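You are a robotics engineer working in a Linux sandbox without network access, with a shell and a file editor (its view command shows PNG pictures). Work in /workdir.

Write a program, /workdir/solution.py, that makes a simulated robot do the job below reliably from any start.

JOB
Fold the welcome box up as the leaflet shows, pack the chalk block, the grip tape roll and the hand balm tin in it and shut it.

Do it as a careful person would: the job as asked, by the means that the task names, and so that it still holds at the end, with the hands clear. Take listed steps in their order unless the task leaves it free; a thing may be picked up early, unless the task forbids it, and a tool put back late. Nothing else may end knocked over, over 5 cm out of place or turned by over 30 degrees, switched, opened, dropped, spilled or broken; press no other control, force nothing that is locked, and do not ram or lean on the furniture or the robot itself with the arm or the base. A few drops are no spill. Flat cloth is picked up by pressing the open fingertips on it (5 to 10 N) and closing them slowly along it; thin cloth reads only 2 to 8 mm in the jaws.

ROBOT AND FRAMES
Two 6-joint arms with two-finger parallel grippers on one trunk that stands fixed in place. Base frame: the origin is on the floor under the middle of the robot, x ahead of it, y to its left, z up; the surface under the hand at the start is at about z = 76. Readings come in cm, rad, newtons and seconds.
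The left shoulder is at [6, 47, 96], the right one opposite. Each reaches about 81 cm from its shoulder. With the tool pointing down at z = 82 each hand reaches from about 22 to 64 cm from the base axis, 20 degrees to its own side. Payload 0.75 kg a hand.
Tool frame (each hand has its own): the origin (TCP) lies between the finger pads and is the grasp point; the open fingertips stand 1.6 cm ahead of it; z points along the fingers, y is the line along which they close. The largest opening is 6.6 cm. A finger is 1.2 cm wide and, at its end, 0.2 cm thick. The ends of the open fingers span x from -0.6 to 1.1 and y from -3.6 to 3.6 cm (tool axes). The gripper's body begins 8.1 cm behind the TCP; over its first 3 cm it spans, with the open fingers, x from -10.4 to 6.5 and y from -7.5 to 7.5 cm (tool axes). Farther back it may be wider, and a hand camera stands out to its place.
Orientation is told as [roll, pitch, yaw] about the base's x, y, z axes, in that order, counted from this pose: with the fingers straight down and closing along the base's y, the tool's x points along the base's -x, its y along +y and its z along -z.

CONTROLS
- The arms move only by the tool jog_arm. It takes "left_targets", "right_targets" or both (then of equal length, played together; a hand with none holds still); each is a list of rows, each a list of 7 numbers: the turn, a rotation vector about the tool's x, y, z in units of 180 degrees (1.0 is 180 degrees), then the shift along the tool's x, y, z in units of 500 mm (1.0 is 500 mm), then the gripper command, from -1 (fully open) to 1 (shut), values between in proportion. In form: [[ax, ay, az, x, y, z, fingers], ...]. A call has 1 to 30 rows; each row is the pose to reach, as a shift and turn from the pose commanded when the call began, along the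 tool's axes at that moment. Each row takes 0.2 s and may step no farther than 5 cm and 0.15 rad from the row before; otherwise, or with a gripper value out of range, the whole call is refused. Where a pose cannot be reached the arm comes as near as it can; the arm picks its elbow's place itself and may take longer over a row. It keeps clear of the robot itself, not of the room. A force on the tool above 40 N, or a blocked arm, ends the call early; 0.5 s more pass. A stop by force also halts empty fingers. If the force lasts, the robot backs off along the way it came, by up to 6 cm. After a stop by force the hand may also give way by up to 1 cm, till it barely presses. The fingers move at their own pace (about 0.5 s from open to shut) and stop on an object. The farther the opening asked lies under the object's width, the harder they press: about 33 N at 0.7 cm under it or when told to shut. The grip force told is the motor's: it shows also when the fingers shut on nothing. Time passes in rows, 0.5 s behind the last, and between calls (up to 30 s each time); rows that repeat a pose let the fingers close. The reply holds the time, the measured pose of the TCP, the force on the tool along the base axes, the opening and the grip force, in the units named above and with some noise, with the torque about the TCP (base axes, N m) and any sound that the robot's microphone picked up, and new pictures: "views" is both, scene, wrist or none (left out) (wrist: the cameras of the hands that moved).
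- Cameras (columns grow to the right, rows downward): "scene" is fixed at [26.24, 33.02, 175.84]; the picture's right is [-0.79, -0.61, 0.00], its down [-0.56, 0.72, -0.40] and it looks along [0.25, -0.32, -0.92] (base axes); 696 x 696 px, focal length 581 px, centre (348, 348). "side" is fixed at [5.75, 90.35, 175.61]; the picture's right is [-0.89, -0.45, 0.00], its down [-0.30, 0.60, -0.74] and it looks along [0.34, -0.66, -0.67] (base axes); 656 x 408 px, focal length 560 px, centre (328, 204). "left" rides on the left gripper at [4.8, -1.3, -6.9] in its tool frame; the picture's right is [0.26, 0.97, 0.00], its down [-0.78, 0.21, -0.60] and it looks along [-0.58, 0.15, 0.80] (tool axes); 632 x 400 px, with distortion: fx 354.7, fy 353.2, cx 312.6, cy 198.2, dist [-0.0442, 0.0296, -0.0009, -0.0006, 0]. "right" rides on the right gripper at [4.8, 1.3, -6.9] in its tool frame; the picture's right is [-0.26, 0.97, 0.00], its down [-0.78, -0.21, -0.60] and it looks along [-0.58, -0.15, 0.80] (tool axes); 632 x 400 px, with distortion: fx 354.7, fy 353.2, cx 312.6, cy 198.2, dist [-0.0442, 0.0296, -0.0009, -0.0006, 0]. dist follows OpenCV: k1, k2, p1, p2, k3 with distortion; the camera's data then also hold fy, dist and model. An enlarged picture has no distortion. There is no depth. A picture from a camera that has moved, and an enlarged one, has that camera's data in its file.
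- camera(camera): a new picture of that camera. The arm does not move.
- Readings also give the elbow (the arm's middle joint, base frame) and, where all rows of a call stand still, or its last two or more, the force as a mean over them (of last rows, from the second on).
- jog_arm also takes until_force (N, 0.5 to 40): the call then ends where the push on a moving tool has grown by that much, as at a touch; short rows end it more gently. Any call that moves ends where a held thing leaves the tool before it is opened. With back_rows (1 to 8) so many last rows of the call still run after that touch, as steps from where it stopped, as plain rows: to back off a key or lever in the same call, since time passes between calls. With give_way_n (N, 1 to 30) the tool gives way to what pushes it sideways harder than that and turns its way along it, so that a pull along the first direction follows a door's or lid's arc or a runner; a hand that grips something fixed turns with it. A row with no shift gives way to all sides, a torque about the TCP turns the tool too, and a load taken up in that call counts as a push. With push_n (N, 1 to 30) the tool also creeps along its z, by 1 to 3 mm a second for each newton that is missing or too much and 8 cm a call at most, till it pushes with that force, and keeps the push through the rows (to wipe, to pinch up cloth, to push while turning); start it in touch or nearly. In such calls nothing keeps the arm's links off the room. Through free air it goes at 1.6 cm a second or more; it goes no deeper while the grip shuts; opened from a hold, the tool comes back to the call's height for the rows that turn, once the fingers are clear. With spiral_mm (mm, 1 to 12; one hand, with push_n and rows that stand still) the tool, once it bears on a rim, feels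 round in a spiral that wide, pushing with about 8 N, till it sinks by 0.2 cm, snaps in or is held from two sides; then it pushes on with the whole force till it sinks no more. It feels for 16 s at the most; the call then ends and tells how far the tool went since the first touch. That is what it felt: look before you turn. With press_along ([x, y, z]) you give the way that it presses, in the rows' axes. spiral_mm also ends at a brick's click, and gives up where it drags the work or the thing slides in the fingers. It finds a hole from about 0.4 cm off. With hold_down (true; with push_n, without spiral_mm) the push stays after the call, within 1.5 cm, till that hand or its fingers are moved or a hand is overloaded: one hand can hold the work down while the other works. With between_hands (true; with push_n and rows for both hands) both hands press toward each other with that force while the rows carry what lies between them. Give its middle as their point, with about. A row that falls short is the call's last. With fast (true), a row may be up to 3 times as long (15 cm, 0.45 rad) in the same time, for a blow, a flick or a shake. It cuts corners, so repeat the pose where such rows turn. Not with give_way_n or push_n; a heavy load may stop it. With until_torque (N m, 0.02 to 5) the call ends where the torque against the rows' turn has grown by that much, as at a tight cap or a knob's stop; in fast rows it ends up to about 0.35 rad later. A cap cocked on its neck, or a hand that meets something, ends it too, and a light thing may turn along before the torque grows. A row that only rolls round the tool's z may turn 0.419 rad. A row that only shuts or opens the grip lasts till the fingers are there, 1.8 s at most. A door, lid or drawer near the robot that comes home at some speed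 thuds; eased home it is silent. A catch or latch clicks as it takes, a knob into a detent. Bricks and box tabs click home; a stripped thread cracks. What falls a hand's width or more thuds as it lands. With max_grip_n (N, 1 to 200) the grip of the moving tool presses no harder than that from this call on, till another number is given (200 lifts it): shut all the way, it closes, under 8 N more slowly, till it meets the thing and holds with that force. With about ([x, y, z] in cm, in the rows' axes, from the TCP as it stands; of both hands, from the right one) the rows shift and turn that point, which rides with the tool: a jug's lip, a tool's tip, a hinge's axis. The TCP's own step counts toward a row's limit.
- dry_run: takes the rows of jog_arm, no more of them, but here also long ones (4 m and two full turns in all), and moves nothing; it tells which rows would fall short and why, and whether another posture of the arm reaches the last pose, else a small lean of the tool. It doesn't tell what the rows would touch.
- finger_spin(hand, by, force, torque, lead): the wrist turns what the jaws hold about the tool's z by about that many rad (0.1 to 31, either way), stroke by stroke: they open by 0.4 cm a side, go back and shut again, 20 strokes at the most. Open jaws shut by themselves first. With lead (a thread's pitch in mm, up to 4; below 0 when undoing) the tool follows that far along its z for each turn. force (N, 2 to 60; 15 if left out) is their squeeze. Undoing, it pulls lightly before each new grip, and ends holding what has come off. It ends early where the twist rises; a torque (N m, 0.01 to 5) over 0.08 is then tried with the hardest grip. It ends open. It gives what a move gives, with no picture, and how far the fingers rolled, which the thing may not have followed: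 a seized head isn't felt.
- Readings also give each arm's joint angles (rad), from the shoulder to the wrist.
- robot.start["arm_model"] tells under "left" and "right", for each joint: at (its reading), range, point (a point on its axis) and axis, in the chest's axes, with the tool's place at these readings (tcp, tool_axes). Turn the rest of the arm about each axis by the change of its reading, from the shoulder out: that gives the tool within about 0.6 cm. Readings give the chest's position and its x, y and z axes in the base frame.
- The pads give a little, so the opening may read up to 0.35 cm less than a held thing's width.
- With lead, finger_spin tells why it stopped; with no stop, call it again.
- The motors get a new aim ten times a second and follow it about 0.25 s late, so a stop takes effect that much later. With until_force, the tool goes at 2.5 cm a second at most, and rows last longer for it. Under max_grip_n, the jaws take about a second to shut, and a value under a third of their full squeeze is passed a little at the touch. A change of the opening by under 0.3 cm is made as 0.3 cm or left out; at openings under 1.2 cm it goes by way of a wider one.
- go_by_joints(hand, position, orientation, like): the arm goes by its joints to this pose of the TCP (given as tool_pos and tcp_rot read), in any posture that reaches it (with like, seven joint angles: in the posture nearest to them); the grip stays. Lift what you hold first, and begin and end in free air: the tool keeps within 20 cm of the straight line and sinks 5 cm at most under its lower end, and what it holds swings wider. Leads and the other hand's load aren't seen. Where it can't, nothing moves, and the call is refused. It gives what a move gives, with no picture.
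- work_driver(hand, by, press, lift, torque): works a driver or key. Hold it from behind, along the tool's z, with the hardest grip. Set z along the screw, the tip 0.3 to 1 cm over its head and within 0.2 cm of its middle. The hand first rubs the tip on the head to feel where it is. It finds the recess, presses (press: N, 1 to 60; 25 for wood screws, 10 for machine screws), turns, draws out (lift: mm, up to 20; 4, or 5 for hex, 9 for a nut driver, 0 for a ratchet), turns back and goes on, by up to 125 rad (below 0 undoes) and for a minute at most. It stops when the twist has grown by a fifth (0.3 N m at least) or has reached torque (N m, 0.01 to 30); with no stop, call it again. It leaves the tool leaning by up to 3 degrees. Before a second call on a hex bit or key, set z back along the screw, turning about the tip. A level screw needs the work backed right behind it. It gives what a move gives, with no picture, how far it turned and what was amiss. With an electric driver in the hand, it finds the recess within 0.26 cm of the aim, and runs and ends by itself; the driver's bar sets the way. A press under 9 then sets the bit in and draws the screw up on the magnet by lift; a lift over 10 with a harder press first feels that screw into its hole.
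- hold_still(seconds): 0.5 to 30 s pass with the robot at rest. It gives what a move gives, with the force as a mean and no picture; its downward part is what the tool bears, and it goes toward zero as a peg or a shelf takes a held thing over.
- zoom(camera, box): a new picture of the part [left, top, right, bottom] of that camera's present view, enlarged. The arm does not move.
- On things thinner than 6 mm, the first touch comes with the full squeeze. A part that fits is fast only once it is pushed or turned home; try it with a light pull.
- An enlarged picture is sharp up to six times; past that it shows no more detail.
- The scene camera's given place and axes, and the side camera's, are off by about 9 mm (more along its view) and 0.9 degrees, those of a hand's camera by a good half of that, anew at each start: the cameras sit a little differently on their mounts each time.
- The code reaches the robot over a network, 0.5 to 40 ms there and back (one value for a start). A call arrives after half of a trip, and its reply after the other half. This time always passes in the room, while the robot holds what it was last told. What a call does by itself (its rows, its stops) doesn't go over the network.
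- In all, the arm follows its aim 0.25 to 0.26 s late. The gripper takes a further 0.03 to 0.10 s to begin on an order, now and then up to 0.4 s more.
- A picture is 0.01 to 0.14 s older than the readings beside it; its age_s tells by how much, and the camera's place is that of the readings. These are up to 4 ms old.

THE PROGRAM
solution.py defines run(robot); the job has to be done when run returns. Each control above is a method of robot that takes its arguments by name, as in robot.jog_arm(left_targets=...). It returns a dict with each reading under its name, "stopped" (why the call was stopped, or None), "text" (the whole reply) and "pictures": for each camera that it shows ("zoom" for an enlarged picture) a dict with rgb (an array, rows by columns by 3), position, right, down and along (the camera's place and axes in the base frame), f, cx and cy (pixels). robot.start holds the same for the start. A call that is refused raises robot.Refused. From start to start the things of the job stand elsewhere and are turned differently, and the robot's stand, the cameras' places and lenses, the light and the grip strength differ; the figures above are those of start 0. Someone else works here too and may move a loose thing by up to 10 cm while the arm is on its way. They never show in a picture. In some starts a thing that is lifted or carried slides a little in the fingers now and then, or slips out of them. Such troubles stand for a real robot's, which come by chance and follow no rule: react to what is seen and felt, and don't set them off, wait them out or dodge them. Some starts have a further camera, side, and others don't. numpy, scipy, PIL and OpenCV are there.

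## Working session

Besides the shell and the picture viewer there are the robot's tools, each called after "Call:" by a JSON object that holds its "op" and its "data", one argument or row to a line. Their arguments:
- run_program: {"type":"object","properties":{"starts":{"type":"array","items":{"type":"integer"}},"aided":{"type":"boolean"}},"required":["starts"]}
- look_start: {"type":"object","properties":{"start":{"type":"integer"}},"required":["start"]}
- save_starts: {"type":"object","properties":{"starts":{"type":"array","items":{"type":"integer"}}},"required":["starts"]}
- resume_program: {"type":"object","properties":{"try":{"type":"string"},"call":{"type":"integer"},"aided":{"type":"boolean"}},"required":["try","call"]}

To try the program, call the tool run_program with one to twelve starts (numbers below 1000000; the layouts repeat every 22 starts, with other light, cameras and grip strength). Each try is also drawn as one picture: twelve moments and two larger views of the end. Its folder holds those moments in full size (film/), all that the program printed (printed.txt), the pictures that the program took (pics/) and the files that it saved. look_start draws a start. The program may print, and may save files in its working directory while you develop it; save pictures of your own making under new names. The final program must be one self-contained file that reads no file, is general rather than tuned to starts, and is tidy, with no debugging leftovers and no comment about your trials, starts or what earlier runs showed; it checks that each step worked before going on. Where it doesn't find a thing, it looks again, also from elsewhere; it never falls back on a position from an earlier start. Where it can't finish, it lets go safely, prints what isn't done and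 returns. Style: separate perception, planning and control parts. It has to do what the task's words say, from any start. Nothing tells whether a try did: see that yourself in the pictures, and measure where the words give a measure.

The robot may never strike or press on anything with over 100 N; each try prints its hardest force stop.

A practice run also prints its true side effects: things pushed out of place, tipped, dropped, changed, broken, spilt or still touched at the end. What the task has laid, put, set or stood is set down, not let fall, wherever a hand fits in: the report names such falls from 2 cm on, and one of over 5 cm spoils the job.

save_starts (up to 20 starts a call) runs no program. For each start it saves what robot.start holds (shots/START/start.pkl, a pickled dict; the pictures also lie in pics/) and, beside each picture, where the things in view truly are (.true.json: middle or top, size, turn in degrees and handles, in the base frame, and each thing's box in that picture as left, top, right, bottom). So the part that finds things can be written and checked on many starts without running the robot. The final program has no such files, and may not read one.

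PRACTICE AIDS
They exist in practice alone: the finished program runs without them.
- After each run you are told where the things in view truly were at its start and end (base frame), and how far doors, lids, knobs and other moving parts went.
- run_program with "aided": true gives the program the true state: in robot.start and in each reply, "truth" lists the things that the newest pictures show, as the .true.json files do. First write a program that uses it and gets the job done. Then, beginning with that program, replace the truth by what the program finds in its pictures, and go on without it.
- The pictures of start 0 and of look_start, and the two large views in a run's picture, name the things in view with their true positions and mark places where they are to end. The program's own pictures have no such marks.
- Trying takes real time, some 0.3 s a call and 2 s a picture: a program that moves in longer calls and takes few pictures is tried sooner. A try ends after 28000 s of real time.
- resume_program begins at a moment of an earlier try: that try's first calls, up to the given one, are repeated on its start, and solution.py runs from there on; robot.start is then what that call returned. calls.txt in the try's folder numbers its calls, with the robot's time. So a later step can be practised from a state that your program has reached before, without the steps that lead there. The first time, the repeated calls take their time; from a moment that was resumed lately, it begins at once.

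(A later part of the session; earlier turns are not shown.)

```bash
cd /workdir; cat d_hand.py e_job.py dev.py e.py mk.py
```

```text
# ----------------------------------------------------------------------------------------------
# Control: moving one arm
# ----------------------------------------------------------------------------------------------

class Hand:
    """Moves the fingertips along steps, leading each joint by its sag, its dead band and its load."""

    def __init__(self, robot, name):
        self.robot, self.name, self.reply = robot, name, robot.start
        self.model = ArmModel(name, robot.start)
        self.q = self.model.read_joints(self.reply)
        self.aim, self.band, self.force, self.opening = None, np.zeros(6), np.zeros(3), OPEN

    @property
    def gap(self):
        return self.reply[self.name + '_grip_width']

    @property
    def squeeze(self):
        return self.reply[self.name + '_gripper_force']

    @property
    def meant(self):
        return Step(*self.model.tip(self.q), self.opening, self.force)

    @property
    def actual(self):
        return Step(*self.model.tip(self.model.read_joints(self.reply)), self.opening)

    @property
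    def lag(self):
        return self.actual.tip - self.meant.tip

    def adopt(self, aim):
        """The robot now aims at this pose, and is where its readings say."""
        self.aim, self.q, self.force = aim, self.model.read_joints(self.reply), np.zeros(3)
        sag, band = self.model.slack(self.q)
        aimed = self.model.nominal_joints(*aim, near=self.q)
        self.band = np.zeros(6) if aimed is None else np.clip((aimed - self.q - sag) / band, -1, 1)

    def place_by_joints(self, tcp, axes):
        """Goes to a pose as the readings tell it, which also settles where the robot aims."""
        orientation = Rotation.from_matrix(axes @ DOWN).as_euler('xyz')
        self.reply = self.robot.go_by_joints(hand=self.name, position=tcp.tolist(), orientation=orientation.tolist())
        self.adopt((tcp, axes))

    def rows(self, steps, pace):
        """For each row: the pose to aim at, the opening, and the joints, dead bands and force that go with it."""
        model, rows = self.model, []
        last, q, band, force = self.meant, self.q, self.band, self.force
        for step in steps:
            twist = turn_vector(last.axes.T @ step.axes)
            count = math.ceil(max(norm(step.tip - last.tip) / pace, norm(twist) / min(0.11, 0.02 + pace / 10),
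                                  norm(step.force - last.force) / 6, 1e-3))
            opening = last.opening if step.opening is None else step.opening
            for share in np.arange(1, count + 1) / count:
                new = model.joints(last.tip + share * (step.tip - last.tip), last.axes @ turn(share * twist), q)
                if new is None:
                    raise Trouble('the %s arm cannot reach' % self.name)
                push = last.force + share * (step.force - last.force)
                sag, width = model.slack(new)
                lead = model.wind_up(new, push)
                swung = np.clip(band + (new - q + 0.1 * (lead - model.wind_up(new, force))) / 4e-4, -1, 1)
                if np.abs((swung - band) * width).max() > 0.012:
                    aim = q + model.slack(q)[0] + width * swung + model.wind_up(q, force)
                    rows.append((model.nominal(aim), rows[-1][1] if rows else self.opening, q, swung, force))
                q, band, force = new, swung, push
                rows.append((model.nominal(q + sag + width * band + lead), opening, q, band, force))
            last = step.using(opening)
        return rows

    def follow(self, steps, pace=1.0, wait=0, **options):
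        """Plays the steps, about so many cm a row, then waits so many rows; tells whether nothing stopped them."""
        rows = self.rows(steps, pace)
        rows += rows[-1:] * wait
        for first in range(0, len(rows), 30):
            batch, (tcp, axes) = rows[first:first + 30], self.aim
            targets = [[*(turn_vector(axes.T @ to_axes) / np.pi).tolist(), *((to - tcp) @ axes / 50).tolist(),
                        float(np.clip(1 - 2 * opening / OPEN, -1, 1))] for (to, to_axes), opening, *_ in batch]
            self.reply = self.robot.jog_arm(**{self.name + '_targets': targets}, views='none', **options)
            self.aim, self.opening, self.q, self.band, self.force = batch[-1]
            if self.reply['stopped']:
                self.opening = self.opening if self.squeeze > 10 else self.gap
                self.adopt(self.model.read_pose(self.reply))
                return False
        return True

    def grip(self, opening, wait=3, **options):
        return self.follow([self.meant.using(opening)], wait=wait, **options)

    def let_go(self, opening, distance=6.0):
        """Eases off, opens, and draws the fingers out along their length, even if a stop comes between."""
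        here = self.actual
        eased = here.shifted((0.2 + abs(here.axes[2, 1]) * (opening - self.gap) / 2) * UP)
        for _ in range(4):
            if self.follow([eased, eased.using(opening)], wait=1) and self.follow(
                    [eased.shifted(-distance * here.axes[:, 2], opening)], pace=1.5):
                return
        raise Trouble('the %s hand is stuck' % self.name)

    def way_to(self, goal, height):
        """Steps up to a height, across with the wrist turning the way that its joints allow, and down to the goal."""
        start = self.meant.using(force=np.zeros(3))
        end = self.model.joints(goal.tip, goal.axes)
        if end is None:
            raise Trouble('the %s arm cannot reach' % self.name)
        first, last = start.tip + UP * max(height - start.tip[2], 0), goal.tip + UP * max(height - goal.tip[2], 0)
        steps = [Step(first, start.axes)]
        count = math.ceil(max(np.abs(end - self.q).max() / 0.3, norm(last - first) / 10, 1))
        for share in np.arange(1, count + 1) / count:
            tip, axes = self.model.tip(self.q + share * (end - self.q))
            tip[2] = first[2] + share * (last[2] - first[2])
            steps.append(Step(tip, axes, goal.opening))
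        for step in steps:
            for _ in range(20):
                if ease(self.model, [step]) < 0:
                    step.tip -= 0.5 * unit((step.tip - self.model.shoulder) * [1, 1, 0])
        return steps + [goal]

    def travel(self, goal, height=TABLE + 9, **options):
        return self.follow(self.way_to(goal, height), pace=3.5, **options)


# ----------------------------------------------------------------------------------------------
# Control: the job
# ----------------------------------------------------------------------------------------------

class Job:
    def __init__(self, robot):
        self.robot = robot
        self.left, self.right = Hand(robot, 'left'), Hand(robot, 'right')
        self.tracker = self.clutter = None

    @property
    def box(self):
        return self.tracker.box

    def park(self):
        for hand in (self.left, self.right):
            side = hand.model.side
            hand.place_by_joints(np.array([25.0, -72 * side, 106]), about(UP, -45 * side) @ DOWN)

    def view(self, camera, reply=None):
        return self.tracker.view_of(camera, self.robot.camera(camera=camera)['pictures'][camera], reply)

    def look(self, hand, pose=None):
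        """Takes a picture with a hand's camera, from a pose if one is given; tells whether the box was made out."""
        if pose is not None:
            hand.travel(pose, max(self.box.height + 3, TABLE + 9), wait=1)
        return self.tracker.observe(self.view(hand.name, hand.reply))

    def inspect(self, target):
        """Looks at a point of the box, from ever other places, until the box is made out."""
        hand = self.left
        poses = [view_from(hand.model, target, twist, 26, 10, lowest=self.box.height + 3) for twist in (0, -80, 80, -40, 40)]
        if not any(self.look(hand, pose) for pose in poses if pose):
            raise Trouble('the box is not made out')

    def survey(self):
        self.park()
        self.tracker = Tracker({'left': self.left.model, 'right': self.right.model}, Box(45, 20, 0))
        view = self.view('scene')
        self.tracker.expect(TableMap(view, view.given).find(self.box, np.arange(-180, 180, 4.0)))
        self.tracker.observe(view)
        self.clutter = TableMap(view, self.tracker.pose_of(view)).clutter(self.box)

    def calibrate(self, views):
        for twist, lean, roll in views:
            pose = view_from(self.left.model, self.box.at(0, 3), twist, 24, lean, roll)
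            if pose:
                self.look(self.left, pose)

    def tow(self, name, goal):
        hand = self.left
        route = [self.box] + slide_route(self.clutter, self.box, goal, hand.model.shoulder)
        plans = {facing: towing(route, name, facing) for facing in (1, -1)}
        setting, held, leaving = plans[easiest(hand.model, {facing: plan[1] for facing, plan in plans.items()})]
        hand.travel(setting[0], self.box.height + 2)
        hand.follow(setting[1:], pace=1.5)
        hand.follow(held[:1], wait=3, max_grip_n=20)
        hand.follow(held[1:], pace=1.5)
        hand.follow(leaving[:1], wait=2)
        hand.follow(leaving[1:], pace=2)
        self.tracker.expect(route[-1], 1.5, stirred=2.0)
        self.inspect(self.box.at(0, 3))

    def jaws_for(self, flap):
        """The jaws, facing and leaning the way in which the arm folds a flap most easily."""
        stances = [Jaws(self.box, flap.name, facing, lean) for lean in (0, -12, 12, -24, 24) for facing in (1, -1)]
        return easiest(self.left.model, {jaws: sweep(jaws, flap, 26, 138)[1].values() for jaws in stances})

    def stroke(self, setting, stroke, pinching=False):
        """Sets a tip down, bends a flap, and comes back as far as the flap springs back."""
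        hand, steps = self.left, list(stroke.values())
        hand.travel(setting[0], self.box.height + 2)
        if pinching:
            whole = (hand.follow(setting[1:], pace=0.4, wait=1) and hand.grip(0, wait=5, max_grip_n=8)
                     and hand.follow([step.using(0) for step in steps]))
        else:
            whole = (hand.follow(setting[1:2], pace=1.5) and hand.follow(setting[2:] + steps[:1], pace=0.5, wait=2, max_grip_n=8)
                     and hand.follow([step for angle, step in stroke.items() if angle < 100] or steps[:1], pace=0.5)
                     and hand.follow([step for angle, step in stroke.items() if angle >= 100] or steps[-1:], pace=0.5, wait=1,
                                     max_grip_n=20))
        self.note('bent to %.0f' % max(stroke))
        if whole:
            back = [step.using(force=step.force / 3) for angle, step in stroke.items() if angle > 0.55 * max(stroke) - 12]
            hand.follow(back[::-2])
        hand.let_go(min(hand.gap + 0.8, OPEN))

    def fold_flap(self, name, least, top):
        flap = SHAPES[name]
        for _ in range(9):
            rest = self.box.angles[name]
            if rest >= least:
                return
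            jaws = self.jaws_for(flap)
            if rest < 8:
                overhang = max(4.75 * cosd(self.box.angles['top']), 0) if name == 'front' else 0.0
                self.stroke(*pinch(jaws, flap, max(rest, 0), overhang), pinching=True)
            else:
                self.stroke(*sweep(jaws, flap, rest, top))
            self.tracker.expect(self.box, 1.0, [((name,), 0, 110)] + [(('top', 'inner'), 20, 55)] * (name == 'front'), 1.0)
            self.inspect(jaws.pivot - 3 * jaws.out)
        raise Trouble('the %s does not stay up' % name)

    def hook_inner(self):
        hand, start = self.left, self.box.angles['top'] + self.box.angles['inner']
        stances = [Jaws(self.box, 'top', facing, lean) for lean in (0, -12, 12, -24, 24) for facing in (1, -1)]
        jaws = easiest(hand.model, {jaws: hooking(jaws, start)[1] for jaws in stances})
        setting, steps = hooking(jaws, start)
        hand.travel(setting[0], self.box.height + 2)
        whole = hand.follow(setting[1:], wait=1) and hand.follow(steps[:1], wait=4, max_grip_n=200)
        for step in steps[1:]:
            whole = whole and hand.follow([step], pace=0.5, wait=1)
            self.note('hook')
        hand.let_go(3.0)
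        self.tracker.expect(self.box, 1.0, [(('top', 'inner'), 10, 60)], 1.0)
        self.inspect(jaws.pivot - 3 * jaws.out)

    def roll_over(self):
        hand = self.left
        plans = {facing: rolling_over(self.box, facing) for facing in (1, -1)}
        setting, steps = plans[easiest(hand.model, {facing: plan[1] for facing, plan in plans.items()})]
        hand.travel(setting[0], self.box.height + 2)
        hand.follow(setting[1:], pace=1.5)
        for first in range(0, len(steps), 3):
            hand.follow(steps[first:first + 3], pace=0.4, max_grip_n=200)
            self.note('rolling %d' % first)
        hand.grip(0, wait=4)
        self.note('squeezed')
        hand.let_go(2.5)
        self.note('left')

    def fold_ear(self, name, least):
        hand = self.left
        for _ in range(3):
            plans = {facing: ear_sweep(self.box, name, facing, self.box.angles[name], 145) for facing in (1, -1)}
            self.stroke(*plans[easiest(hand.model, {facing: plan[1].values() for facing, plan in plans.items()})])
            self.tracker.expect(self.box, 1.0, [((name,), 0, 110)], 2.0)
            self.inspect(self.box.crease(name)[0])
            if self.box.angles[name] >= least:
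                return
        raise Trouble('the %s does not stay in' % name)

    def note(self, what):
        pass

# ---------------- development harness ----------------
import pickle, base64, zlib
np.set_printoptions(precision=2, suppress=True, linewidth=200)
TRUE = {'left side': 'left side', 'right side': 'right side', 'front wall': 'front', 'wall top': 'top', 'inner wall': 'inner',
        'back wall': 'back', 'lid': 'lid', 'lid flap': 'flap', 'left lid wing': 'left wing', 'right lid wing': 'right wing'}
SHORT = {n: (''.join(w[0] for w in n.split()) if ' ' in n else n) for n in FLAPS}
import builtins
LOG = open('log.txt', 'w')
def print(*a, **k): builtins.print(*a, file=LOG, flush=True, **k)
class Spy:
    def __init__(s, robot, n=0):
        s.t = 0; s.gaps = {}; s.r, s.start, s.Refused, s.n, s.last, s.log = robot, robot.start, robot.Refused, n, robot.start, []
    def __getattr__(s, k):
        f = getattr(s.r, k)
        def call(**kw):
            r = s.last = f(**kw); s.n += 1; s.t = r.get('t', s.t)
            if 'left_grip_width' in r: s.gaps = {a: b for a, b in r.items() if a not in ('pictures', 'truth', 'text')}
            for l in r['text'].split('\n'):
                if not l.startswith(('t:', 'left_', 'right_', 'chest', 'left joints allow', 'right joints allow', 'stops so far')) and l.strip() and k not in ('camera', 'zoom'): print('  >>', s.n, l[:220])
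            return r
        return call
def true_angles(r):
    return {TRUE.get(t['name'][12:], t['name'][12:]): t['now'] for t in r.get('truth', []) if 'now' in t and t['name'].startswith('welcome')}
def fmt(a): return ' '.join('%s=%.0f' % (SHORT[k], v) for k, v in a.items() if abs(v) > 1.5)
KEEP = [True]
_observe = Tracker.observe
def observe(self, view):
    self.drawing = None; camera = view.camera
    if KEEP[0]: pickle.dump((self.state, self.cover, self.strayed, self.loose, SPY.last, {h: m.__dict__ for h, m in self.models.items()}, SPY.gaps), open('o%03d.pkl' % SPY.n, 'wb'))
    ok = _observe(self, view); im = view.rgb[:, :, ::-1].copy(); r = SPY.last
    if self.drawing:
        for u, s, m in zip(*self.drawing[:3]):
            if s: cv2.circle(im, (int(u[0] + .5), int(u[1] + .5)), 1, (0, 255, 0) if m else (0, 0, 255), -1)
    cv2.imwrite('k%03d.jpg' % SPY.n, im)
    tb = [t for t in r.get('truth', []) if t['name'] == 'welcome box']
    print('%d t%.0f see %s %s %s' % (SPY.n, SPY.t, camera, 'ok' if ok else 'FAIL', np.sum(list(self.support.values()), 0)), self.state[self.POSE].round(1),
          ' '.join('%s=%.0f%s' % (SHORT[k], v, '?' if self.doubt(k) > 3 else '') for k, v in self.box.angles.items() if abs(v) > 1.5),
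          *(['| true', tb[0]['centre'][:2], tb[0]['yaw'], 'tilt%s' % tb[0]['tilt'] if tb[0]['tilt'] else ''] if tb else []), fmt(true_angles(r)))
    return ok
Tracker.observe = observe
_follow = Hand.follow
VERBOSE = [True]
def follow(self, steps, pace=1.0, wait=0, **o):
    ok = _follow(self, steps, pace, wait, **o); r = self.reply
    SPY.log.append((self.name, self.q, self.band, self.force, self.aim, self.model.read_joints(r), r[self.name + '_wrist_force'], r[self.name + '_moment']))
    if VERBOSE[0] and pace < 3: print('   %d %s lag' % (SPY.n, self.name[0]), self.lag, 'F', r[self.name + '_wrist_force'], 'w', self.gap, 'gf', self.squeeze)
    return ok
Hand.follow = follow
def note(self, what, cam='left'):
    r = SPY.camera(camera=cam); cv2.imwrite('k%03d.jpg' % SPY.n, r['pictures'][cam]['rgb'][:, :, ::-1].copy())
    tb = [t for t in r.get('truth', []) if t['name'] == 'welcome box']
    print('%d note %s' % (SPY.n, what), *([tb[0]['centre'], tb[0]['yaw'], tb[0]['tilt']] if tb else []), fmt(true_angles(r)))
Job.note = note
def overview(job, what='', rad=20):
    c = SPY.start['pictures']['scene'] if 'scene' in SPY.start.get('pictures', {}) else job.scene0
    X = job.box.at(0, 2, 3); P = picture_pose(c); l = (X - P[0]) @ P[1]; u = l[:2] / l[2] * c['f'] + c['cx']; k = c['f'] * rad / norm(X - c['position'])
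    r = SPY.zoom(camera='scene', box=[int(max(0, u[0] - k)), int(max(0, u[1] - k)), int(min(696, u[0] + k)), int(min(696, u[1] + k))])
    cv2.imwrite('k%03d.jpg' % SPY.n, r['pictures']['zoom']['rgb'][:, :, ::-1].copy())
    print('%d over %s' % (SPY.n, what), fmt(true_angles(r)))
def save(job, tag):
    keep = [(o, o.robot) for o in (job, job.left, job.right)]
    for o, _ in keep: o.robot = None
    reps = job.left.reply, job.right.reply
    for h in (job.left, job.right): h.reply = {k: v for k, v in h.reply.items() if k not in ('pictures', 'truth')}
    job.tracker.drawing = None
    def plain(o): return {k: v for k, v in o.__dict__.items() if k not in ('model', 'models', 'left', 'right', 'tracker', 'robot')}
    pickle.dump([plain(o) for o in (job, job.left, job.right, job.left.model, job.right.model, job.tracker)], open('s%03d.pkl' % SPY.n, 'wb'))
    for o, r in keep: o.robot = r
    job.left.reply, job.right.reply = reps
    if tag: print('== SAVED', SPY.n, tag)
def begin(robot):
    global SPY
    SPY = Spy(robot, globals().get('RESUME_AT', 0))
    if 'RESUME' not in globals():
        job = Job(SPY); job.scene0 = {k: v for k, v in robot.start['pictures']['scene'].items() if k != 'rgb'}; return job
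    objs = [c.__new__(c) for c in (Job, Hand, Hand, ArmModel, ArmModel, Tracker)]
    for o, d in zip(objs, pickle.loads(zlib.decompress(base64.b64decode(RESUME)))): o.__dict__.update(d)
    job, l, r, lm, rm, tr = objs
    job.left, job.right, job.tracker, l.model, r.model, tr.models = l, r, tr, lm, rm, {'left': lm, 'right': rm}
    job.robot = l.robot = r.robot = SPY
    return job
def run(robot):
    job = begin(robot)
    try: trial(job)
    except Exception:
        import traceback; print(traceback.format_exc()[-900:])
    finally: pickle.dump(SPY.log, open('log.pkl', 'wb'))
def probe(job, jaws, n, tag=''):
    hand = job.left; a, m = hand.actual, hand.meant
    r = SPY.camera(camera='left'); cv2.imwrite('k%03d.jpg' % SPY.n, r['pictures']['left']['rgb'][:, :, ::-1].copy())
    t = [t for t in r['truth'] if t['name'] == 'welcome box']; c = np.array(t[0]['centre']) if t else np.zeros(3)
    if not hasattr(jaws, 'c0'): jaws.c0 = c
    y = a.axes[:, 1] * np.sign(a.axes[:, 1] @ jaws.out); A = a.tip - y * hand.gap / 2 - jaws.pivot; B = a.tip + y * hand.gap / 2 - jaws.pivot
    print('  %d %s A %.2f %.2f B %.2f %.2f tl %.1f w %.2f/%.2f gf %.1f Fz %.0f box %.1f' % (SPY.n, tag, A @ jaws.out, A[2] + .15, B @ jaws.out, B[2] + .15,
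          np.degrees(turn_vector(a.axes @ m.axes.T) @ jaws.axis), hand.gap, hand.opening, hand.squeeze, hand.reply['left_wrist_force'][2], (c - jaws.c0) @ jaws.out), fmt({k: v for k, v in true_angles(r).items() if k in n}))

def truth_box(job):
    """the true box in the estimate's frame (dev only)"""
    ang, tb = {}, None
    for cam in ('scene', 'left'):
        r = SPY.camera(camera=cam); ang.update(true_angles(r))
        tb = next((t for t in r.get('truth', []) if t['name'] == 'welcome box'), tb)
    return Box(tb['centre'][0] + 0.8, tb['centre'][1], tb['yaw'], {**job.box.angles, **ang})
def resync(job):
    for h in (job.left, job.right):
        h.reply = SPY.start; h.opening = OPEN; h.place_by_joints(*h.model.read_pose(SPY.start))
    job.tracker.expect(truth_box(job), 0.5, stirred=1.0); job.inspect(job.box.at(0, -3))
_inspect = Job.inspect
def inspect(self, *a, **k):
    _inspect(self, *a, **k); save(self, None)
Job.inspect = inspect
def trial(job):
    resync(job)
    job.hook_inner()
    VERBOSE[0]=False
    job.tow('right side',Box(43,28,0))
    job.tow('left side',Box(43,28,0)); save(job,'top')
    job.fold_flap('front',42,92); save(job,'front'); overview(job)
    job.roll_over(); overview(job)
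import sys, base64, zlib
parts = ['a_geo.py', 'b_see.py', 'c_plan.py', 'd_hand.py', 'e_job.py']
s = '\n'.join(open(p).read() for p in parts)
if sys.argv[1:] != ['final']:
    s += open('dev.py').read() + '\n\n' + open('e.py').read()
    if len(sys.argv) > 2:
        s += '\nRESUME_AT = %s\nRESUME = %r\n' % (sys.argv[-1], base64.b64encode(zlib.compress(open('%s/s%03d.pkl' % (sys.argv[1], int(sys.argv[2])), 'rb').read())).decode())
open('solution.py', 'w').write(s); compile(s, 'solution.py', 'exec')
```

```bash
cd /workdir; cat b_see.py
```

```text
# ----------------------------------------------------------------------------------------------
# Perception
# ----------------------------------------------------------------------------------------------

BLUE = 0.16


def sample(image, pixels, outside=0):
    return cv2.remap(image, pixels[..., 0].astype('f4'), pixels[..., 1].astype('f4'), cv2.INTER_LINEAR,
                     borderMode=cv2.BORDER_CONSTANT, borderValue=outside)


def fill(mask, corners):
    cv2.fillPoly(mask, [np.round(np.asarray(corners) * 16).astype(np.int32)], 1, shift=4)
    return mask


class View:
    """A picture freed of distortion, with its blueness: blue less red, as it is and as a share of the two."""

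    def __init__(self, picture):
        self.focal = np.array([picture['f'], picture.get('fy', picture['f'])])
        self.centre = np.array([picture['cx'], picture['cy']])
        self.given = picture_pose(picture)
        lens = np.vstack([np.c_[np.diag(self.focal), self.centre], [0, 0, 1]]), picture.get('dist', np.zeros(5))
        self.rgb = cv2.undistort(picture['rgb'], *lens)
        self.hidden = (cv2.undistort(np.full(self.rgb.shape[:2], 255, np.uint8), *lens) < 250).astype(np.uint8)
        smooth = cv2.GaussianBlur(self.rgb.astype('f4'), (0, 0), 0.7)
        self.excess = smooth[..., 2] - smooth[..., 0]
        self.blue = self.excess / (smooth[..., 2] + smooth[..., 0] + 12)
        rows, columns = np.indices(self.hidden.shape)
        self.rays = np.dstack([(np.dstack([columns, rows]) - self.centre) / self.focal, np.ones(rows.shape)])

    def project(self, pose, points):
        local = (points - pose[0]) @ pose[1]
        return local[..., :2] / np.maximum(local[..., 2:], 0.1) * self.focal + self.centre

    def hide_fingers(self, pose, tool, opening):
        mask = np.zeros_like(self.hidden)
        corners = [(-0.35, 0, 1.65), (0.9, 0, 1.65), (-0.35, 0.25, 1.65), (0.9, 0.25, 1.65),
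                   (-1.6, 0, -5.8), (2.2, 0, -5.8), (-1.6, 3.2, -5.8), (2.2, 3.2, -5.8)]
        for side in (-1, 1):
            points = np.array([(x, side * (opening / 2 + y), z) for x, y, z in corners]) @ tool[1].T + tool[0]
            fill(mask, cv2.convexHull(self.project(pose, points).astype('f4')))
        self.hidden |= cv2.dilate(mask, np.ones((9, 9), np.uint8))


def borders(name):
    """A panel's borders: the two ends, the way out of the panel, and whether the card is cut there."""
    outline = np.array(PANELS[name][3], float)
    creases = [PANELS[flap][1:3] for flap in FLAPS if name in (flap, PANELS[flap][0])]
    for a, b in zip(outline, np.roll(outline, -1, 0)):
        middle, way = (a + b) / 2, unit([b[1] - a[1], a[0] - b[0]])
        way = -way if within(outline, middle[None] + 0.02 * way)[0] else way
        yield a, b, way, not any(abs(way @ out) > 0.99 and abs((middle - at) @ out) < 0.1 for at, out in creases)


def facets(name):
    """A panel's surfaces: corners, normal, and whether it is printed blue."""
    outline = PANELS[name][3]
    faces = [([(x, y, z) for x, y in outline], (0, 0, up), True) for z, up in ((0, -1), (CARD, 1))]
    faces += [([(*a, 0), (*b, 0), (*b, CARD), (*a, CARD)], (*way, 0), not cut) for a, b, way, cut in borders(name)]
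    return [(np.array(corners, float), np.array(normal, float), printed) for corners, normal, printed in faces]


def border_points(name, step=0.4):
    """Rows of x, y, the way out of the panel, and whether the card is cut there."""
    rows = []
    for a, b, way, cut in borders(name):
        count = int((norm(b - a) - 0.4) / step) + 1 if norm(b - a) > 0.6 else 0
        rows += [(*((a + b) / 2 + unit(b - a) * step * (i - (count - 1) / 2)), *way, cut) for i in range(count)]
    return np.array(rows)


FACETS = {name: facets(name) for name in PANELS}
BORDER_POINTS = {name: border_points(name) for name in PANELS}


def in_front(corners, nearest=1.0):
    """The part of a polygon, given in a camera's frame, that lies before the camera."""
    kept = []
    for a, b in zip(corners, np.roll(corners, -1, 0)):
        if a[2] >= nearest:
            kept.append(a)
        if (a[2] >= nearest) != (b[2] >= nearest):
            kept.append(a + (b - a) * (nearest - a[2]) / (b[2] - a[2]))
    return np.array(kept)


def paint(view, pose, box, names, canvas=None):
    """Draws panels over a canvas that holds, for each pixel, one over its depth and whether it is blue."""
    nearness, blue = [layer.copy() for layer in canvas] if canvas else np.zeros((2, *view.hidden.shape), 'f4')
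    size = np.array(view.hidden.shape[::-1])
    for name in names:
        axes, shift = box.placing(name)
        axes, shift = pose[1].T @ axes, (shift - pose[0]) @ pose[1]
        for corners, normal, printed in FACETS[name]:
            corners, normal = corners @ axes.T + shift, axes @ normal
            offset = corners[0] @ normal
            corners = in_front(corners) if corners[:, 2].min() < 1 else corners
            if offset > -1e-3 or len(corners) < 3:
                continue
            pixels = corners[:, :2] / corners[:, 2:] * view.focal + view.centre
            low, high = np.clip([pixels.min(0), pixels.max(0) + 2], 0, size).astype(int)
            if (high > low).all():
                part = slice(low[1], high[1]), slice(low[0], high[0])
                near = np.clip(view.rays[part] @ normal / offset, 1 / corners[:, 2].max(), 1 / corners[:, 2].min())
                drawn = (fill(np.zeros(near.shape, np.uint8), pixels - low) > 0) & (near > nearness[part])
                nearness[part][drawn], blue[part][drawn] = near[drawn], printed
    return nearness, blue


class Outline:
    """The points of the box's borders at which a camera should see blue end."""

    def __init__(self, view, pose, box, names):
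        owners, flat, ways, senses = [], [], [], []
        for name in names:
            points, way, cut = np.split(BORDER_POINTS[name], [2, 4], 1)
            axes, shift = box.placing(name)
            eye = (pose[0] - shift) @ axes
            cut, end_shows, near = cut[:, 0] > 0, ((eye[:2] - points) * way).sum(1) > 0, CARD * (eye[2] > CARD / 2)
            for chosen, level, sense in ((cut | ~end_shows, near, 1), (~cut & end_shows, CARD - near, 1),
                                         (cut & end_shows, CARD - near, -1)):
                owners += [name] * chosen.sum()
                senses += [sense * (1 if near else -1)] * chosen.sum()
                flat.append(np.c_[points[chosen], np.full(chosen.sum(), level)])
                ways.append(np.c_[way[chosen], np.zeros(chosen.sum())])
        self.names, self.flat = np.array(owners), np.vstack(flat)
        self.alongs = np.cross(np.vstack(ways), UP) * np.array(senses)[:, None]
        points, pixels, normals = self.drawn(view, pose, box)
        nearness, blue = paint(view, pose, box, PANELS)
        track = pixels[:, None] + np.array([-3.5, -1.8, 1.6, 2.4])[:, None] * normals[:, None]
        blue, depth = sample(blue, track), (points - pose[0]) @ pose[1][:, 2]
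        keep = ((blue[:, :2] > 0.6).all(1) & (blue[:, 2:] < 0.4).all(1) & (depth > 3)
                & (sample(nearness, pixels[:, None])[:, 0] * (depth - 0.6) < 1))
        self.names, self.flat, self.alongs = self.names[keep], self.flat[keep], self.alongs[keep]

    def drawn(self, view, pose, box):
        """The points, their pixels and the ways in the picture in which the blue ends."""
        points, alongs = np.zeros_like(self.flat), np.zeros_like(self.flat)
        for name in set(self.names):
            mine, (axes, shift) = self.names == name, box.placing(name)
            points[mine], alongs[mine] = self.flat[mine] @ axes.T + shift, self.alongs[mine] @ axes.T
        pixels = view.project(pose, points)
        along = view.project(pose, points + 0.02 * alongs) - pixels
        return points, pixels, np.c_[along[:, 1], -along[:, 0]] / (np.linalg.norm(along, axis=1, keepdims=True) + 1e-9)


def blue_ends(view, pixels, normals, radii):
    """How far along its normal from each pixel the blue ends, and whether it does within the radius."""
    steps = np.arange(-math.ceil(radii.max()) - 3, math.ceil(radii.max()) + 3.1, 0.5)
    track = pixels[:, None] + steps[None, :, None] * normals[:, None]
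    excess, share, blocked = sample(view.excess, track), sample(view.blue, track), sample(view.hidden, track, 1) > 0
    fall, places = excess[:, 4:-8] - excess[:, 8:-4], steps[6:-6]
    likely = ((share[:, :-12] > BLUE) & (share[:, 10:-2] < 0.08) & ~blocked[:, :-12] & ~blocked[:, 12:]
              & (np.abs(places) <= radii[:, None]) & (fall > 3))
    strength = fall / np.maximum(excess[:, :-12] - excess[:, 10:-2], 6)
    score = likely * np.minimum(strength, 1) * np.exp(-(places / radii[:, None]) ** 2)
    rows, best = np.arange(len(pixels))[:, None], score.argmax(1)[:, None]
    near = np.clip(best + np.arange(-5, 6), 0, len(places) - 1)
    weights = np.maximum(fall[rows, near] - 0.5 * fall[rows, near].max(1, keepdims=True), 0) + 1e-6
    return (places[near] * weights).sum(1) / weights.sum(1), score.max(1) > 0


def likeliest_bend(view, pose, box, choices):
    """Of several settings of the same creases, the one whose drawing is most like the picture."""
    moving = carried_by(choices[0])
    evidence = np.clip((view.blue - 0.08) / 0.1, -1, 1) * (1 - view.hidden)
    rest = paint(view, pose, box, [name for name in PANELS if name not in moving])
    return max(choices, key=lambda angles: (paint(view, pose, box.bent(angles), moving, rest)[1] * evidence).sum())


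class TableMap:
    """A picture laid onto the table top as a grid."""

    CELL, CORNER, SHAPE = 0.5, np.array([10.0, -45.0]), (170, 250)
    PLACES = np.stack(np.indices(SHAPE), -1) * CELL + CORNER

    def __init__(self, view, pose, height=TABLE):
        self.eye = pose[0]
        pixels = view.project(pose, np.dstack([self.PLACES, np.full(self.SHAPE, height)]))
        self.rgb, self.seen = sample(view.rgb, pixels).astype('f4'), sample(view.hidden, pixels, 1) == 0
        self.blue = sample(view.blue, pixels) * self.seen

    @classmethod
    def stamp(cls, box, eye=None):
        """The cells round a box's origin that it covers, from above or as seen from an eye."""
        shape = np.zeros((131, 131), np.uint8)
        for name, (_, _, _, outline) in PANELS.items():
            corners = np.array([box.on(name, x, y) for x, y in outline])
            if eye is not None:
                corners = eye + (corners - eye) * (eye[2] - TABLE) / np.maximum(eye[2] - corners[:, 2:], 2)
            fill(shape, ((corners - box.origin)[:, :2] / cls.CELL + 65)[:, ::-1])
        return shape

    def clutter(self, box):
        """From 0 to 1, how unlike the table round the box each cell looks."""
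        tint = cv2.GaussianBlur(np.log(self.rgb + 8), (0, 0), 1)
        tint = np.dstack([tint[..., 0] - tint[..., 1], tint[..., 2] - tint[..., 1], 0.08 * tint[..., 1]])
        away = np.linalg.norm(self.PLACES - box.origin[:2], axis=2)
        card = cv2.dilate(((self.blue > BLUE) & (away < 33)).astype(np.uint8), np.ones((7, 7), np.uint8)) > 0
        unlike = np.linalg.norm(tint - np.median(tint[self.seen & ~card & (away < 22)], 0), axis=2)
        return np.where(self.seen, np.clip(unlike / 0.04 - 1, 0, 1) * ~card, 0.2).astype('f4')

    def find(self, box, turns, spread=np.inf):
        """The box, turned by one of these angles and shifted by about so much, that best explains the blue."""
        evidence = (self.blue > BLUE).astype('f4') - (self.blue < -0.06)
        strayed = 10 * (np.linalg.norm(self.PLACES - box.origin[:2], axis=2) / spread) ** 2
        best = -np.inf, box
        for yaw in box.yaw + np.asarray(turns):
            shape = self.stamp(box.moved(*box.origin[:2], yaw), self.eye)
            rim = cv2.dilate(shape, np.ones((7, 7), np.uint8)) - shape
            score = cv2.filter2D(evidence, -1, shape.astype('f4') - rim, borderType=cv2.BORDER_CONSTANT) - strayed
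            cell = np.unravel_index(score.argmax(), score.shape)
            if score[cell] > best[0]:
                best = score[cell], box.moved(*self.PLACES[cell], yaw)
        return best[1]


class Tracker:
    """One estimate, with its covariance, of the cameras' and the arms' errors and of the box."""

    PARTS = {'left': slice(0, 18), 'right': slice(18, 36), 'scene': slice(36, 42)}
    POSE, ANGLES, SIZE = slice(42, 45), slice(45, 45 + len(FLAPS)), 45 + len(FLAPS)

    def __init__(self, models, box):
        self.models = models
        joints, mount = [0.03, 0.02, 0.02, 0.06, 0.04, 0.04], [0.45] * 3 + [0.007] * 3
        spread = (joints + [0.01, 0.01, 0.3, 0.005, 0.005, 1e-4] + mount + joints + [0.5, 0.5, 0.3, 0.005, 0.005, 0.01]
                  + mount + [0.9] * 3 + [0.015] * 3 + [2.0, 2.0, 4.0] + [0.05] * len(FLAPS))
        self.state, self.cover = self.holding(np.zeros(self.SIZE), box), np.diag(np.square(spread))
        self.support, self.strayed, self.loose = {}, 0.0, []

    @property
    def box(self):
        return self.box_of(self.state)

    def box_of(self, state):
        return Box(*state[self.POSE], dict(zip(FLAPS, state[self.ANGLES])))

    def holding(self, state, box):
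        return np.r_[state[:self.POSE.start], box.origin[:2], box.yaw, [box.angles[name] for name in FLAPS]]

    def doubt(self, name):
        i = self.ANGLES.start + FLAPS.index(name)
        return math.sqrt(self.cover[i, i])

    def expect(self, box, shift=0.0, loose=(), stirred=0.0):
        """The box should now be like this, give or take a shift and a little at each crease. Each loose entry
        names creases that bend together, and the least and the most that they may stand at."""
        self.state, self.strayed = self.holding(self.state, box), math.hypot(self.strayed, shift)
        self.loose += [entry for entry in loose if entry not in self.loose]
        unknown = [name for names, _, _ in loose for name in names]
        more = [10 if name in unknown else stirred if box.angles[name] > 3 else stirred / 5 for name in FLAPS]
        self.cover += np.diag(np.square([0.0] * self.POSE.start + [shift, shift, 3 * shift] + more))

    def view_of(self, camera, picture, reply=None):
        """A picture, ready for use, with the joints at which a hand's camera took it."""
        view = View(picture)
        view.camera, view.joints = camera, None
        if camera in self.models:
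            view.joints = self.models[camera].picture_joints(picture, reply)
            view.hide_fingers(self.pose_of(view), self.models[camera].tool(view.joints), reply[camera + '_grip_width'])
        return view

    def pose_of(self, view, state=None):
        """Where the camera truly stood; a longer state ends with a wobble of this one picture."""
        state = self.state if state is None else state
        error = state[self.PARTS[view.camera]]
        if view.joints is None:
            place, axes = view.given[0] + error[:3], turn(error[3:]) @ view.given[1]
        else:
            place, axes = self.models[view.camera].camera(view.joints, error)
        wobble = state[self.SIZE:] if len(state) > self.SIZE else np.zeros(6)
        return place + wobble[:3], turn(wobble[3:]) @ axes

    def slopes(self, view, state, names, points, normals):
        """How far each point moves along its normal in the picture for a change of each part of the state."""
        box, pose = self.box_of(state), self.pose_of(view, state)
        local = (points - pose[0]) @ pose[1]
        depth = np.maximum(local[:, 2:], 0.1)
        pull = np.c_[normals, -(normals * local[:, :2]).sum(1, keepdims=True) / depth] * view.focal[0] / depth
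        pull = pull @ pose[1].T
        by_camera = -np.c_[pull, np.cross(points - pose[0], pull)]
        slopes = np.zeros((len(points), self.SIZE + 6))
        slopes[:, self.SIZE:] = by_camera
        for i in range(self.PARTS[view.camera].start, self.PARTS[view.camera].stop):
            place, axes = self.pose_of(view, state + 1e-4 * (np.arange(len(state)) == i))
            small = axes @ pose[1].T
            slopes[:, i] = by_camera @ np.r_[place - pose[0], small[2, 1], small[0, 2], small[1, 0]] / 1e-4
        slopes[:, self.POSE] = np.c_[pull[:, :2], np.radians(np.cross(points - box.origin, pull)[:, 2])]
        for i, flap in enumerate(FLAPS, self.ANGLES.start):
            carried = np.isin(names, carried_by([flap]))
            pivot, axis, _ = box.crease(flap)
            slopes[carried, i] = np.radians(np.cross(points[carried] - pivot, pull[carried]) @ axis)
        return slopes

    def fit(self, view, guess, names, radii):
        """Draws the estimate, from a guess, onto these panels' borders, seeking them within ever fewer pixels."""
        prior, state = np.r_[guess[:self.SIZE], np.zeros(6)], np.r_[guess, np.zeros(6)][:self.SIZE + 6]
        prior[:self.POSE.start] = self.state[:self.POSE.start]
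        cover = np.diag(np.r_[np.zeros(self.SIZE), [0.03 ** 2] * 3, [0.0015 ** 2] * 3])
        cover[:self.SIZE, :self.SIZE] = self.cover
        known = np.linalg.inv(cover)
        for i, widest in enumerate(radii):
            pose, box = self.pose_of(view, state), self.box_of(state)
            if i % 2 == 0:
                outline = Outline(view, pose, box, names)
            if not len(outline.names):
                return state, self.cover, {}
            points, pixels, normals = outline.drawn(view, pose, box)
            slopes = self.slopes(view, state, outline.names, points, normals)
            radius = np.minimum(3 + 3 * np.sqrt(((slopes @ cover) * slopes).sum(1)), widest)
            offsets, found = blue_ends(view, pixels, normals, radius)
            scale, change = np.maximum(radius / 5, 0.7), np.zeros(len(state))
            for _ in range(5):
                weights = found / (4 * (scale ** 2 + (offsets - slopes @ change) ** 2))
                system = known + slopes.T @ (slopes * weights[:, None])
                change = np.linalg.solve(system, slopes.T @ (weights * offsets) - known @ (state - prior))
            state = state + change
        shown = (sample(view.hidden, np.stack([pixels - 4 * normals, pixels + 4 * normals], 1), 1) == 0).all(1)
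        met = shown & found & (np.abs(offsets - slopes @ change) < 1.5)
        self.drawing = pixels, shown, met
        return state, np.linalg.inv(system)[:self.SIZE, :self.SIZE], {
            name: np.array([met[outline.names == name].sum(), shown[outline.names == name].sum()]) for name in PANELS}

    def observe(self, view):
        """Takes a picture in if the estimate can be made to explain it, loose creases included; tells whether."""
        guess, radii = self.state, (45, 32, 22, 14, 9, 6, 4, 3)
        if self.strayed > 0.7:
            turns = np.arange(-1, 1.01, 0.1) * 9 * self.strayed
            guess = self.holding(guess, TableMap(view, self.pose_of(view)).find(self.box, turns, self.strayed))
        if self.loose:
            moving = carried_by([name for names, _, _ in self.loose for name in names])
            guess, radii = self.fit(view, guess, [name for name in PANELS if name not in moving], radii)[0], radii[4:]
            ranges = [np.arange(least, most + 1, 2.5 * len(self.loose) / len(names)) for names, least, most in self.loose]
            choices = [{name: angle for (names, _, _), angle in zip(self.loose, angles) for name in names}
                       for angles in itertools.product(*ranges)]
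            box = self.box_of(guess)
            guess[:self.SIZE] = self.holding(guess, box.bent(likeliest_bend(view, self.pose_of(view, guess), box, choices)))
        state, cover, self.support = self.fit(view, guess, list(PANELS), radii)
        if not self.borne_out(PANELS, 30) or not all(self.borne_out(carried_by(names), 6) for names, _, _ in self.loose):
            return False
        self.state, self.cover, self.strayed, self.loose = state[:self.SIZE], cover, 0.0, []
        for hand, model in self.models.items():
            model.error = self.state[self.PARTS[hand]].copy()
        return True

    def borne_out(self, names, least):
        """Whether the last picture showed these panels' borders where the estimate has them."""
        met, shown = sum((self.support.get(name, 0) for name in names), np.zeros(2))
        return met >= max(least, 0.55 * shown)
```

```bash
cd /workdir; ls v pics start0/pics | head -80; ls runs | tail -20; cat runs/041_start0/log.txt | tail -60
```

```text
pics:

start0/pics:
000_left.json
000_left.png
000_right.json
000_right.png
000_scene.json
000_scene.png
000_side.json
000_side.png

v:
a.png
b.png
f00.png
f01.png
f02.png
f03.png
f04.png
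f05.png
f06.png
f07.png
f08.png
f09.png
f10.png
f11.png
f12.png
f13.png
f14.png
f15.png
f16.png
f17.png
f18.png
f19.png
f20.png
f21.png
f22.png
m.jpg
m.png
rect.png
res15.pkl
res16.pkl
res19.pkl
t15.png
t16.png
t19.png
024_start2
025_start0
025_start15
026_start0
027_start0
028_start0
028_start7
029_start0
030_start0
031_start0
032_start0
033_start0
034_start0
035_start0
036_start0
037_start0
038_start0
039_start0
040_start0
041_start0
169 t434 see left ok [138 139] [44.  36.4 -1.7] top=31 ls=69 lfe=76 lbe=75 rs=62 rfe=79 rbe=79 | true [43.2, 36.6] -2.0  lfe=76 ls=68 lbe=75 rfe=78 top=31 rs=61 rbe=79
   171 l lag [-0.06 -0.18  0.15] F [7.4, -11.7, 9.8] w 2.02 gf 0.0
   172 l lag [ 0.11 -0.04  0.  ] F [11.5, -13.4, -5.3] w 0.18 gf 32.8
   173 l lag [ 0.14 -0.14  0.15] F [-7.6, 5.8, 32.3] w 0.29 gf 33.0
174 note hook [43.1, 36.4, 76.2] -1.0 0 inner=14 top=32 lfe=76 rfe=78 rs=61 ls=68 rbe=79 lbe=75
   175 l lag [ 0.13 -0.11  0.27] F [7.2, -6.6, 29.2] w 0.29 gf 33.0
176 note hook [43.1, 36.4, 76.2] -1.0 0 inner=27 top=42 lfe=76 rfe=78 rs=61 ls=68 rbe=79 lbe=75
   177 l lag [ 0.12 -0.12  0.11] F [9.2, -4.6, 25.7] w 0.18 gf 33.5
178 note hook [43.2, 36.4, 76.2] -1.0 0 inner=67 top=31 lfe=76 rfe=78 rs=61 ls=68 rbe=79 lbe=75
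   179 l lag [-0.   -0.04 -0.06] F [8.7, -6.1, -3.9] w 0.18 gf 32.9
180 note hook [43.2, 36.5, 76.2] -1.0 0 inner=49 top=49 lfe=76 rfe=78 rs=61 ls=68 rbe=79 lbe=75
   181 l lag [-0.05 -0.03 -0.02] F [2.6, -2.7, 6.9] w 0.18 gf 33.0
182 note hook [43.2, 36.8, 76.2] -2.0 0 inner=60 top=78 lfe=76 rfe=78 rs=61 ls=68 rbe=79 lbe=75
   183 l lag [ 0.04 -0.08  0.03] F [-11.0, 7.5, 2.7] w 0.18 gf 33.0
184 note hook [43.2, 36.5, 76.2] -1.0 0 inner=39 top=50 rfe=78 lfe=76 rs=61 ls=68 rbe=79 lbe=75
   185 l lag [-0.11  0.   -0.12] F [6.4, -4.5, -6.6] w 2.99 gf 0.1
   186 l lag [ 0.03 -0.07 -0.04] F [-0.1, 0.0, -7.3] w 2.99 gf 0.0
188 t461 see left ok [158 159] [44.  36.4 -1.6] top=36? inner=38? ls=69 lfe=77 lbe=74 rs=61 rfe=78 rbe=80 | true [43.2, 36.5] -2.0  lfe=76 inner=31 top=42 ls=68 rfe=78 lbe=75 rs=61 rbe=79
196 t486 see left ok [164 164] [42.9 27.9 -0. ] top=36? inner=37? ls=69 lfe=77 lbe=75 rs=71 rfe=78 rbe=80 | true [42.1, 28.0] 0.0  lbe=75 ls=68 lfe=76 rbe=79 rs=72 rfe=78 inner=31 top=42
204 t503 see left ok [159 168] [43. 28. -0.] top=35? inner=37? ls=73 lfe=78 lbe=75 rs=72 rfe=78 rbe=80 | true [42.1, 28.1] 0.0  lbe=75 ls=74 lfe=76 rbe=79 rs=71 rfe=78 inner=31 top=42
== SAVED 204 top
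  >> 208 stopped in row 19 (left hand): the force on the tool passed its limit at 42 N (the readings are from after the stop); the commanded pose is now the measured one
209 note bent to 57 [42.4, 28.7, 76.4] 0.0 2 inner=46 top=122 rfe=95 lfe=95 rs=71 ls=74 rbe=79 lbe=75 back=2
213 t527 see left FAIL [ 26 172] [43. 28. -0.] top=35? inner=37? ls=73 lfe=78 lbe=75 rs=72 rfe=78 rbe=80 | true [43.2, 32.0] -33.0 tilt47 inner=31 front=-5 top=64 rfe=79 lfe=76 rs=71 ls=74 rbe=79 lbe=75
215 t533 see left FAIL [ 13 122] [43. 28. -0.] top=35? inner=37? ls=73 lfe=78 lbe=75 rs=72 rfe=78 rbe=80 | true [49.2, 24.6] -113.0 tilt56 inner=31 front=-3 top=64 rfe=79 lfe=76 rs=71 ls=74 rbe=79 lbe=75
  >> 217 the left forearm leant on something, up to 4 N
218 t541 see left FAIL [  8 233] [43. 28. -0.] top=35? inner=37? ls=73 lfe=78 lbe=75 rs=72 rfe=78 rbe=80 | true [35.9, 27.0] 39.0 tilt51 inner=31 front=-4 top=63 rfe=79 lfe=76 rs=71 ls=74 rbe=79 lbe=75
220 t548 see left FAIL [ 14 188] [43. 28. -0.] top=35? inner=37? ls=73 lfe=78 lbe=75 rs=72 rfe=78 rbe=80 | true [47.4, 27.7] -78.0 tilt57 inner=31 front=-3 top=63 rfe=79 lfe=76 rs=71 ls=74 rbe=79 lbe=75
222 t553 see left FAIL [ 18 174] [43. 28. -0.] top=35? inner=37? ls=73 lfe=78 lbe=75 rs=72 rfe=78 rbe=80 | true [39.4, 29.9] 2.0 tilt56 inner=31 front=-3 top=63 rfe=78 lfe=76 rs=71 ls=74 rbe=79 lbe=75
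Traceback (most recent call last):
  File "solution.py", line 1253, in run
    try: trial(job)
         ~~~~~^^^^^
  File "solution.py", line 1289, in trial
    job.fold_flap('front',42,92); save(job,'front'); overview(job)
    ~~~~~~~~~~~~~^^^^^^^^^^^^^^^
  File "solution.py", line 1125, in fold_flap
    self.inspect(jaws.pivot - 3 * jaws.out)
    ~~~~~~~~~~~~^^^^^^^^^^^^^^^^^^^^^^^^^^^
  File "solution.py", line 1279, in inspect
    _inspect(self, *a, **k); save(self, None)
    ~~~~~~~~^^^^^^^^^^^^^^^
  File "solution.py", line 1059, in inspect
    raise Trouble('the box is not made out')
<run_path>.Trouble: the box is not made out
```

View /workdir/start0/pics/000_scene.png

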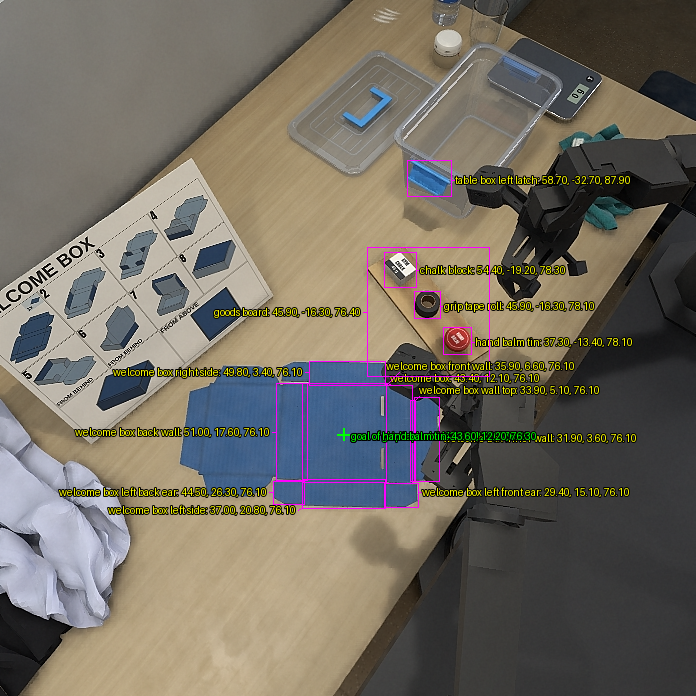

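```bash
cd /workdir; grep -v "lag" runs/039_start0/log.txt | cut -c1-220; ls runs/039_start0
```

```text
210 note bent to 57 [42.1, 28.5, 76.1] -1.0 0 front=62 top=88 rfe=94 lfe=91 rs=71 ls=74 rbe=79 lbe=75
215 t552 see left ok [160 169] [42.9 29.2 -0.4] front=21 top=77 inner=2 ls=75 lfe=77 lbe=75 rs=72 rfe=79 rbe=80 | true [42.2, 29.3] 0.0  inner=2 lfe=77 ls=74 top=77 front=21 rfe=80 lbe=75 rs=71 rbe=79
221 note bent to 80 [42.2, 29.3, 76.1] 0.0 0 front=84 top=65 rfe=104 lfe=102 rs=71 ls=73 rbe=79 lbe=75
226 t572 see left FAIL [151 222] [42.9 29.2 -0.4] front=21? top=77 inner=2 ls=75 lfe=77 lbe=75 rs=72 rfe=79 rbe=80 | true [42.2, 29.8] 0.0  lfe=77 top=65 ls=73 front=42 rfe=80 lbe=75 rs=71 rbe=79
228 t576 see left ok [ 97 120] [42.9 29.8 -0.6] front=30 top=76 inner=2 ls=74 lfe=76 lbe=75 rs=70 rfe=80 rbe=80 | true [42.2, 29.8] 0.0  top=65 lfe=77 ls=73 lbe=75 rfe=80 rbe=79 front=42 rs=71
234 note bent to 92 [42.2, 29.8, 76.1] 0.0 0 front=94 top=57 lfe=114 rfe=115 ls=73 rs=72 rbe=79 lbe=75
239 t600 see left ok [241 255] [43.1 30.3 -0.3] front=44 top=68 inner=2 ls=73 lfe=74 lbe=77 rs=71 rfe=77 rbe=81 | true [42.3, 30.2] 0.0  lfe=77 top=63 ls=73 front=50 rfe=80 lbe=75 rs=72 rbe=79
== SAVED 239 front
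240 over  lfe=77 top=63 ls=73 front=50 rfe=80 lbe=75 rs=72 rbe=79
244 note rolling 0 [42.2, 30.4, 76.1] 0.0 0 top=81 front=51 rfe=80 lfe=77 rs=72 ls=73 rbe=79 lbe=75
246 note rolling 3 [42.2, 30.8, 76.1] 0.0 0 inner=2 top=86 front=63 rfe=94 lfe=92 rs=72 ls=74 rbe=79 lbe=75
248 note rolling 6 [42.3, 30.8, 76.1] 0.0 0 inner=4 top=88 front=81 rfe=124 lfe=121 rs=81 ls=82 rbe=79 lbe=75
250 note rolling 9 [42.3, 30.8, 76.1] 0.0 0 top=90 inner=4 front=89 rfe=138 lfe=134 rs=92 ls=92 rbe=79 lbe=75
252 note rolling 12 [42.5, 30.4, 76.1] 0.0 0 inner=4 top=91 front=88 rfe=138 lfe=133 rs=92 ls=92 rbe=79 lbe=75
  >> 253 stopped in row 3 (left hand): the force on the tool passed its limit at 49 N (the readings are from after the stop); the commanded pose is now the measured one
254 note rolling 15 [42.5, 30.6, 76.1] 0.0 0 inner=4 top=92 front=86 rfe=136 lfe=129 rs=92 ls=91 rbe=79 lbe=75
256 note rolling 18 [43.0, 30.7, 76.1] 0.0 0 top=97 front=84 rfe=129 lfe=121 rs=92 ls=91 rbe=79 lbe=75
258 note rolling 21 [43.1, 30.6, 76.2] 0.0 0 top=98 front=84 rfe=128 lfe=118 rs=92 ls=91 rbe=79 lbe=75
260 note squeezed [43.2, 30.3, 76.2] 0.0 0 top=98 front=83 rfe=126 lfe=116 rs=91 ls=91 rbe=79 lbe=74
263 note left [43.4, 33.3, 76.1] 1.0 0 top=78 front=50 rfe=80 lfe=77 ls=74 rs=72 rbe=79 lbe=74
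264 over  top=78 front=50 rfe=80 lfe=77 ls=74 rs=72 rbe=79 lbe=74
calls.txt
film
film.png
k210.jpg
k215.jpg
k221.jpg
k226.jpg
k228.jpg
k234.jpg
k239.jpg
k240.jpg
k244.jpg
k246.jpg
k248.jpg
k250.jpg
k252.jpg
k254.jpg
k256.jpg
k258.jpg
k260.jpg
k263.jpg
k264.jpg
log.pkl
log.txt
o215.pkl
o226.pkl
o228.pkl
o239.pkl
pics
printed.txt
s215.pkl
s228.pkl
s239.pkl
solution.py
```

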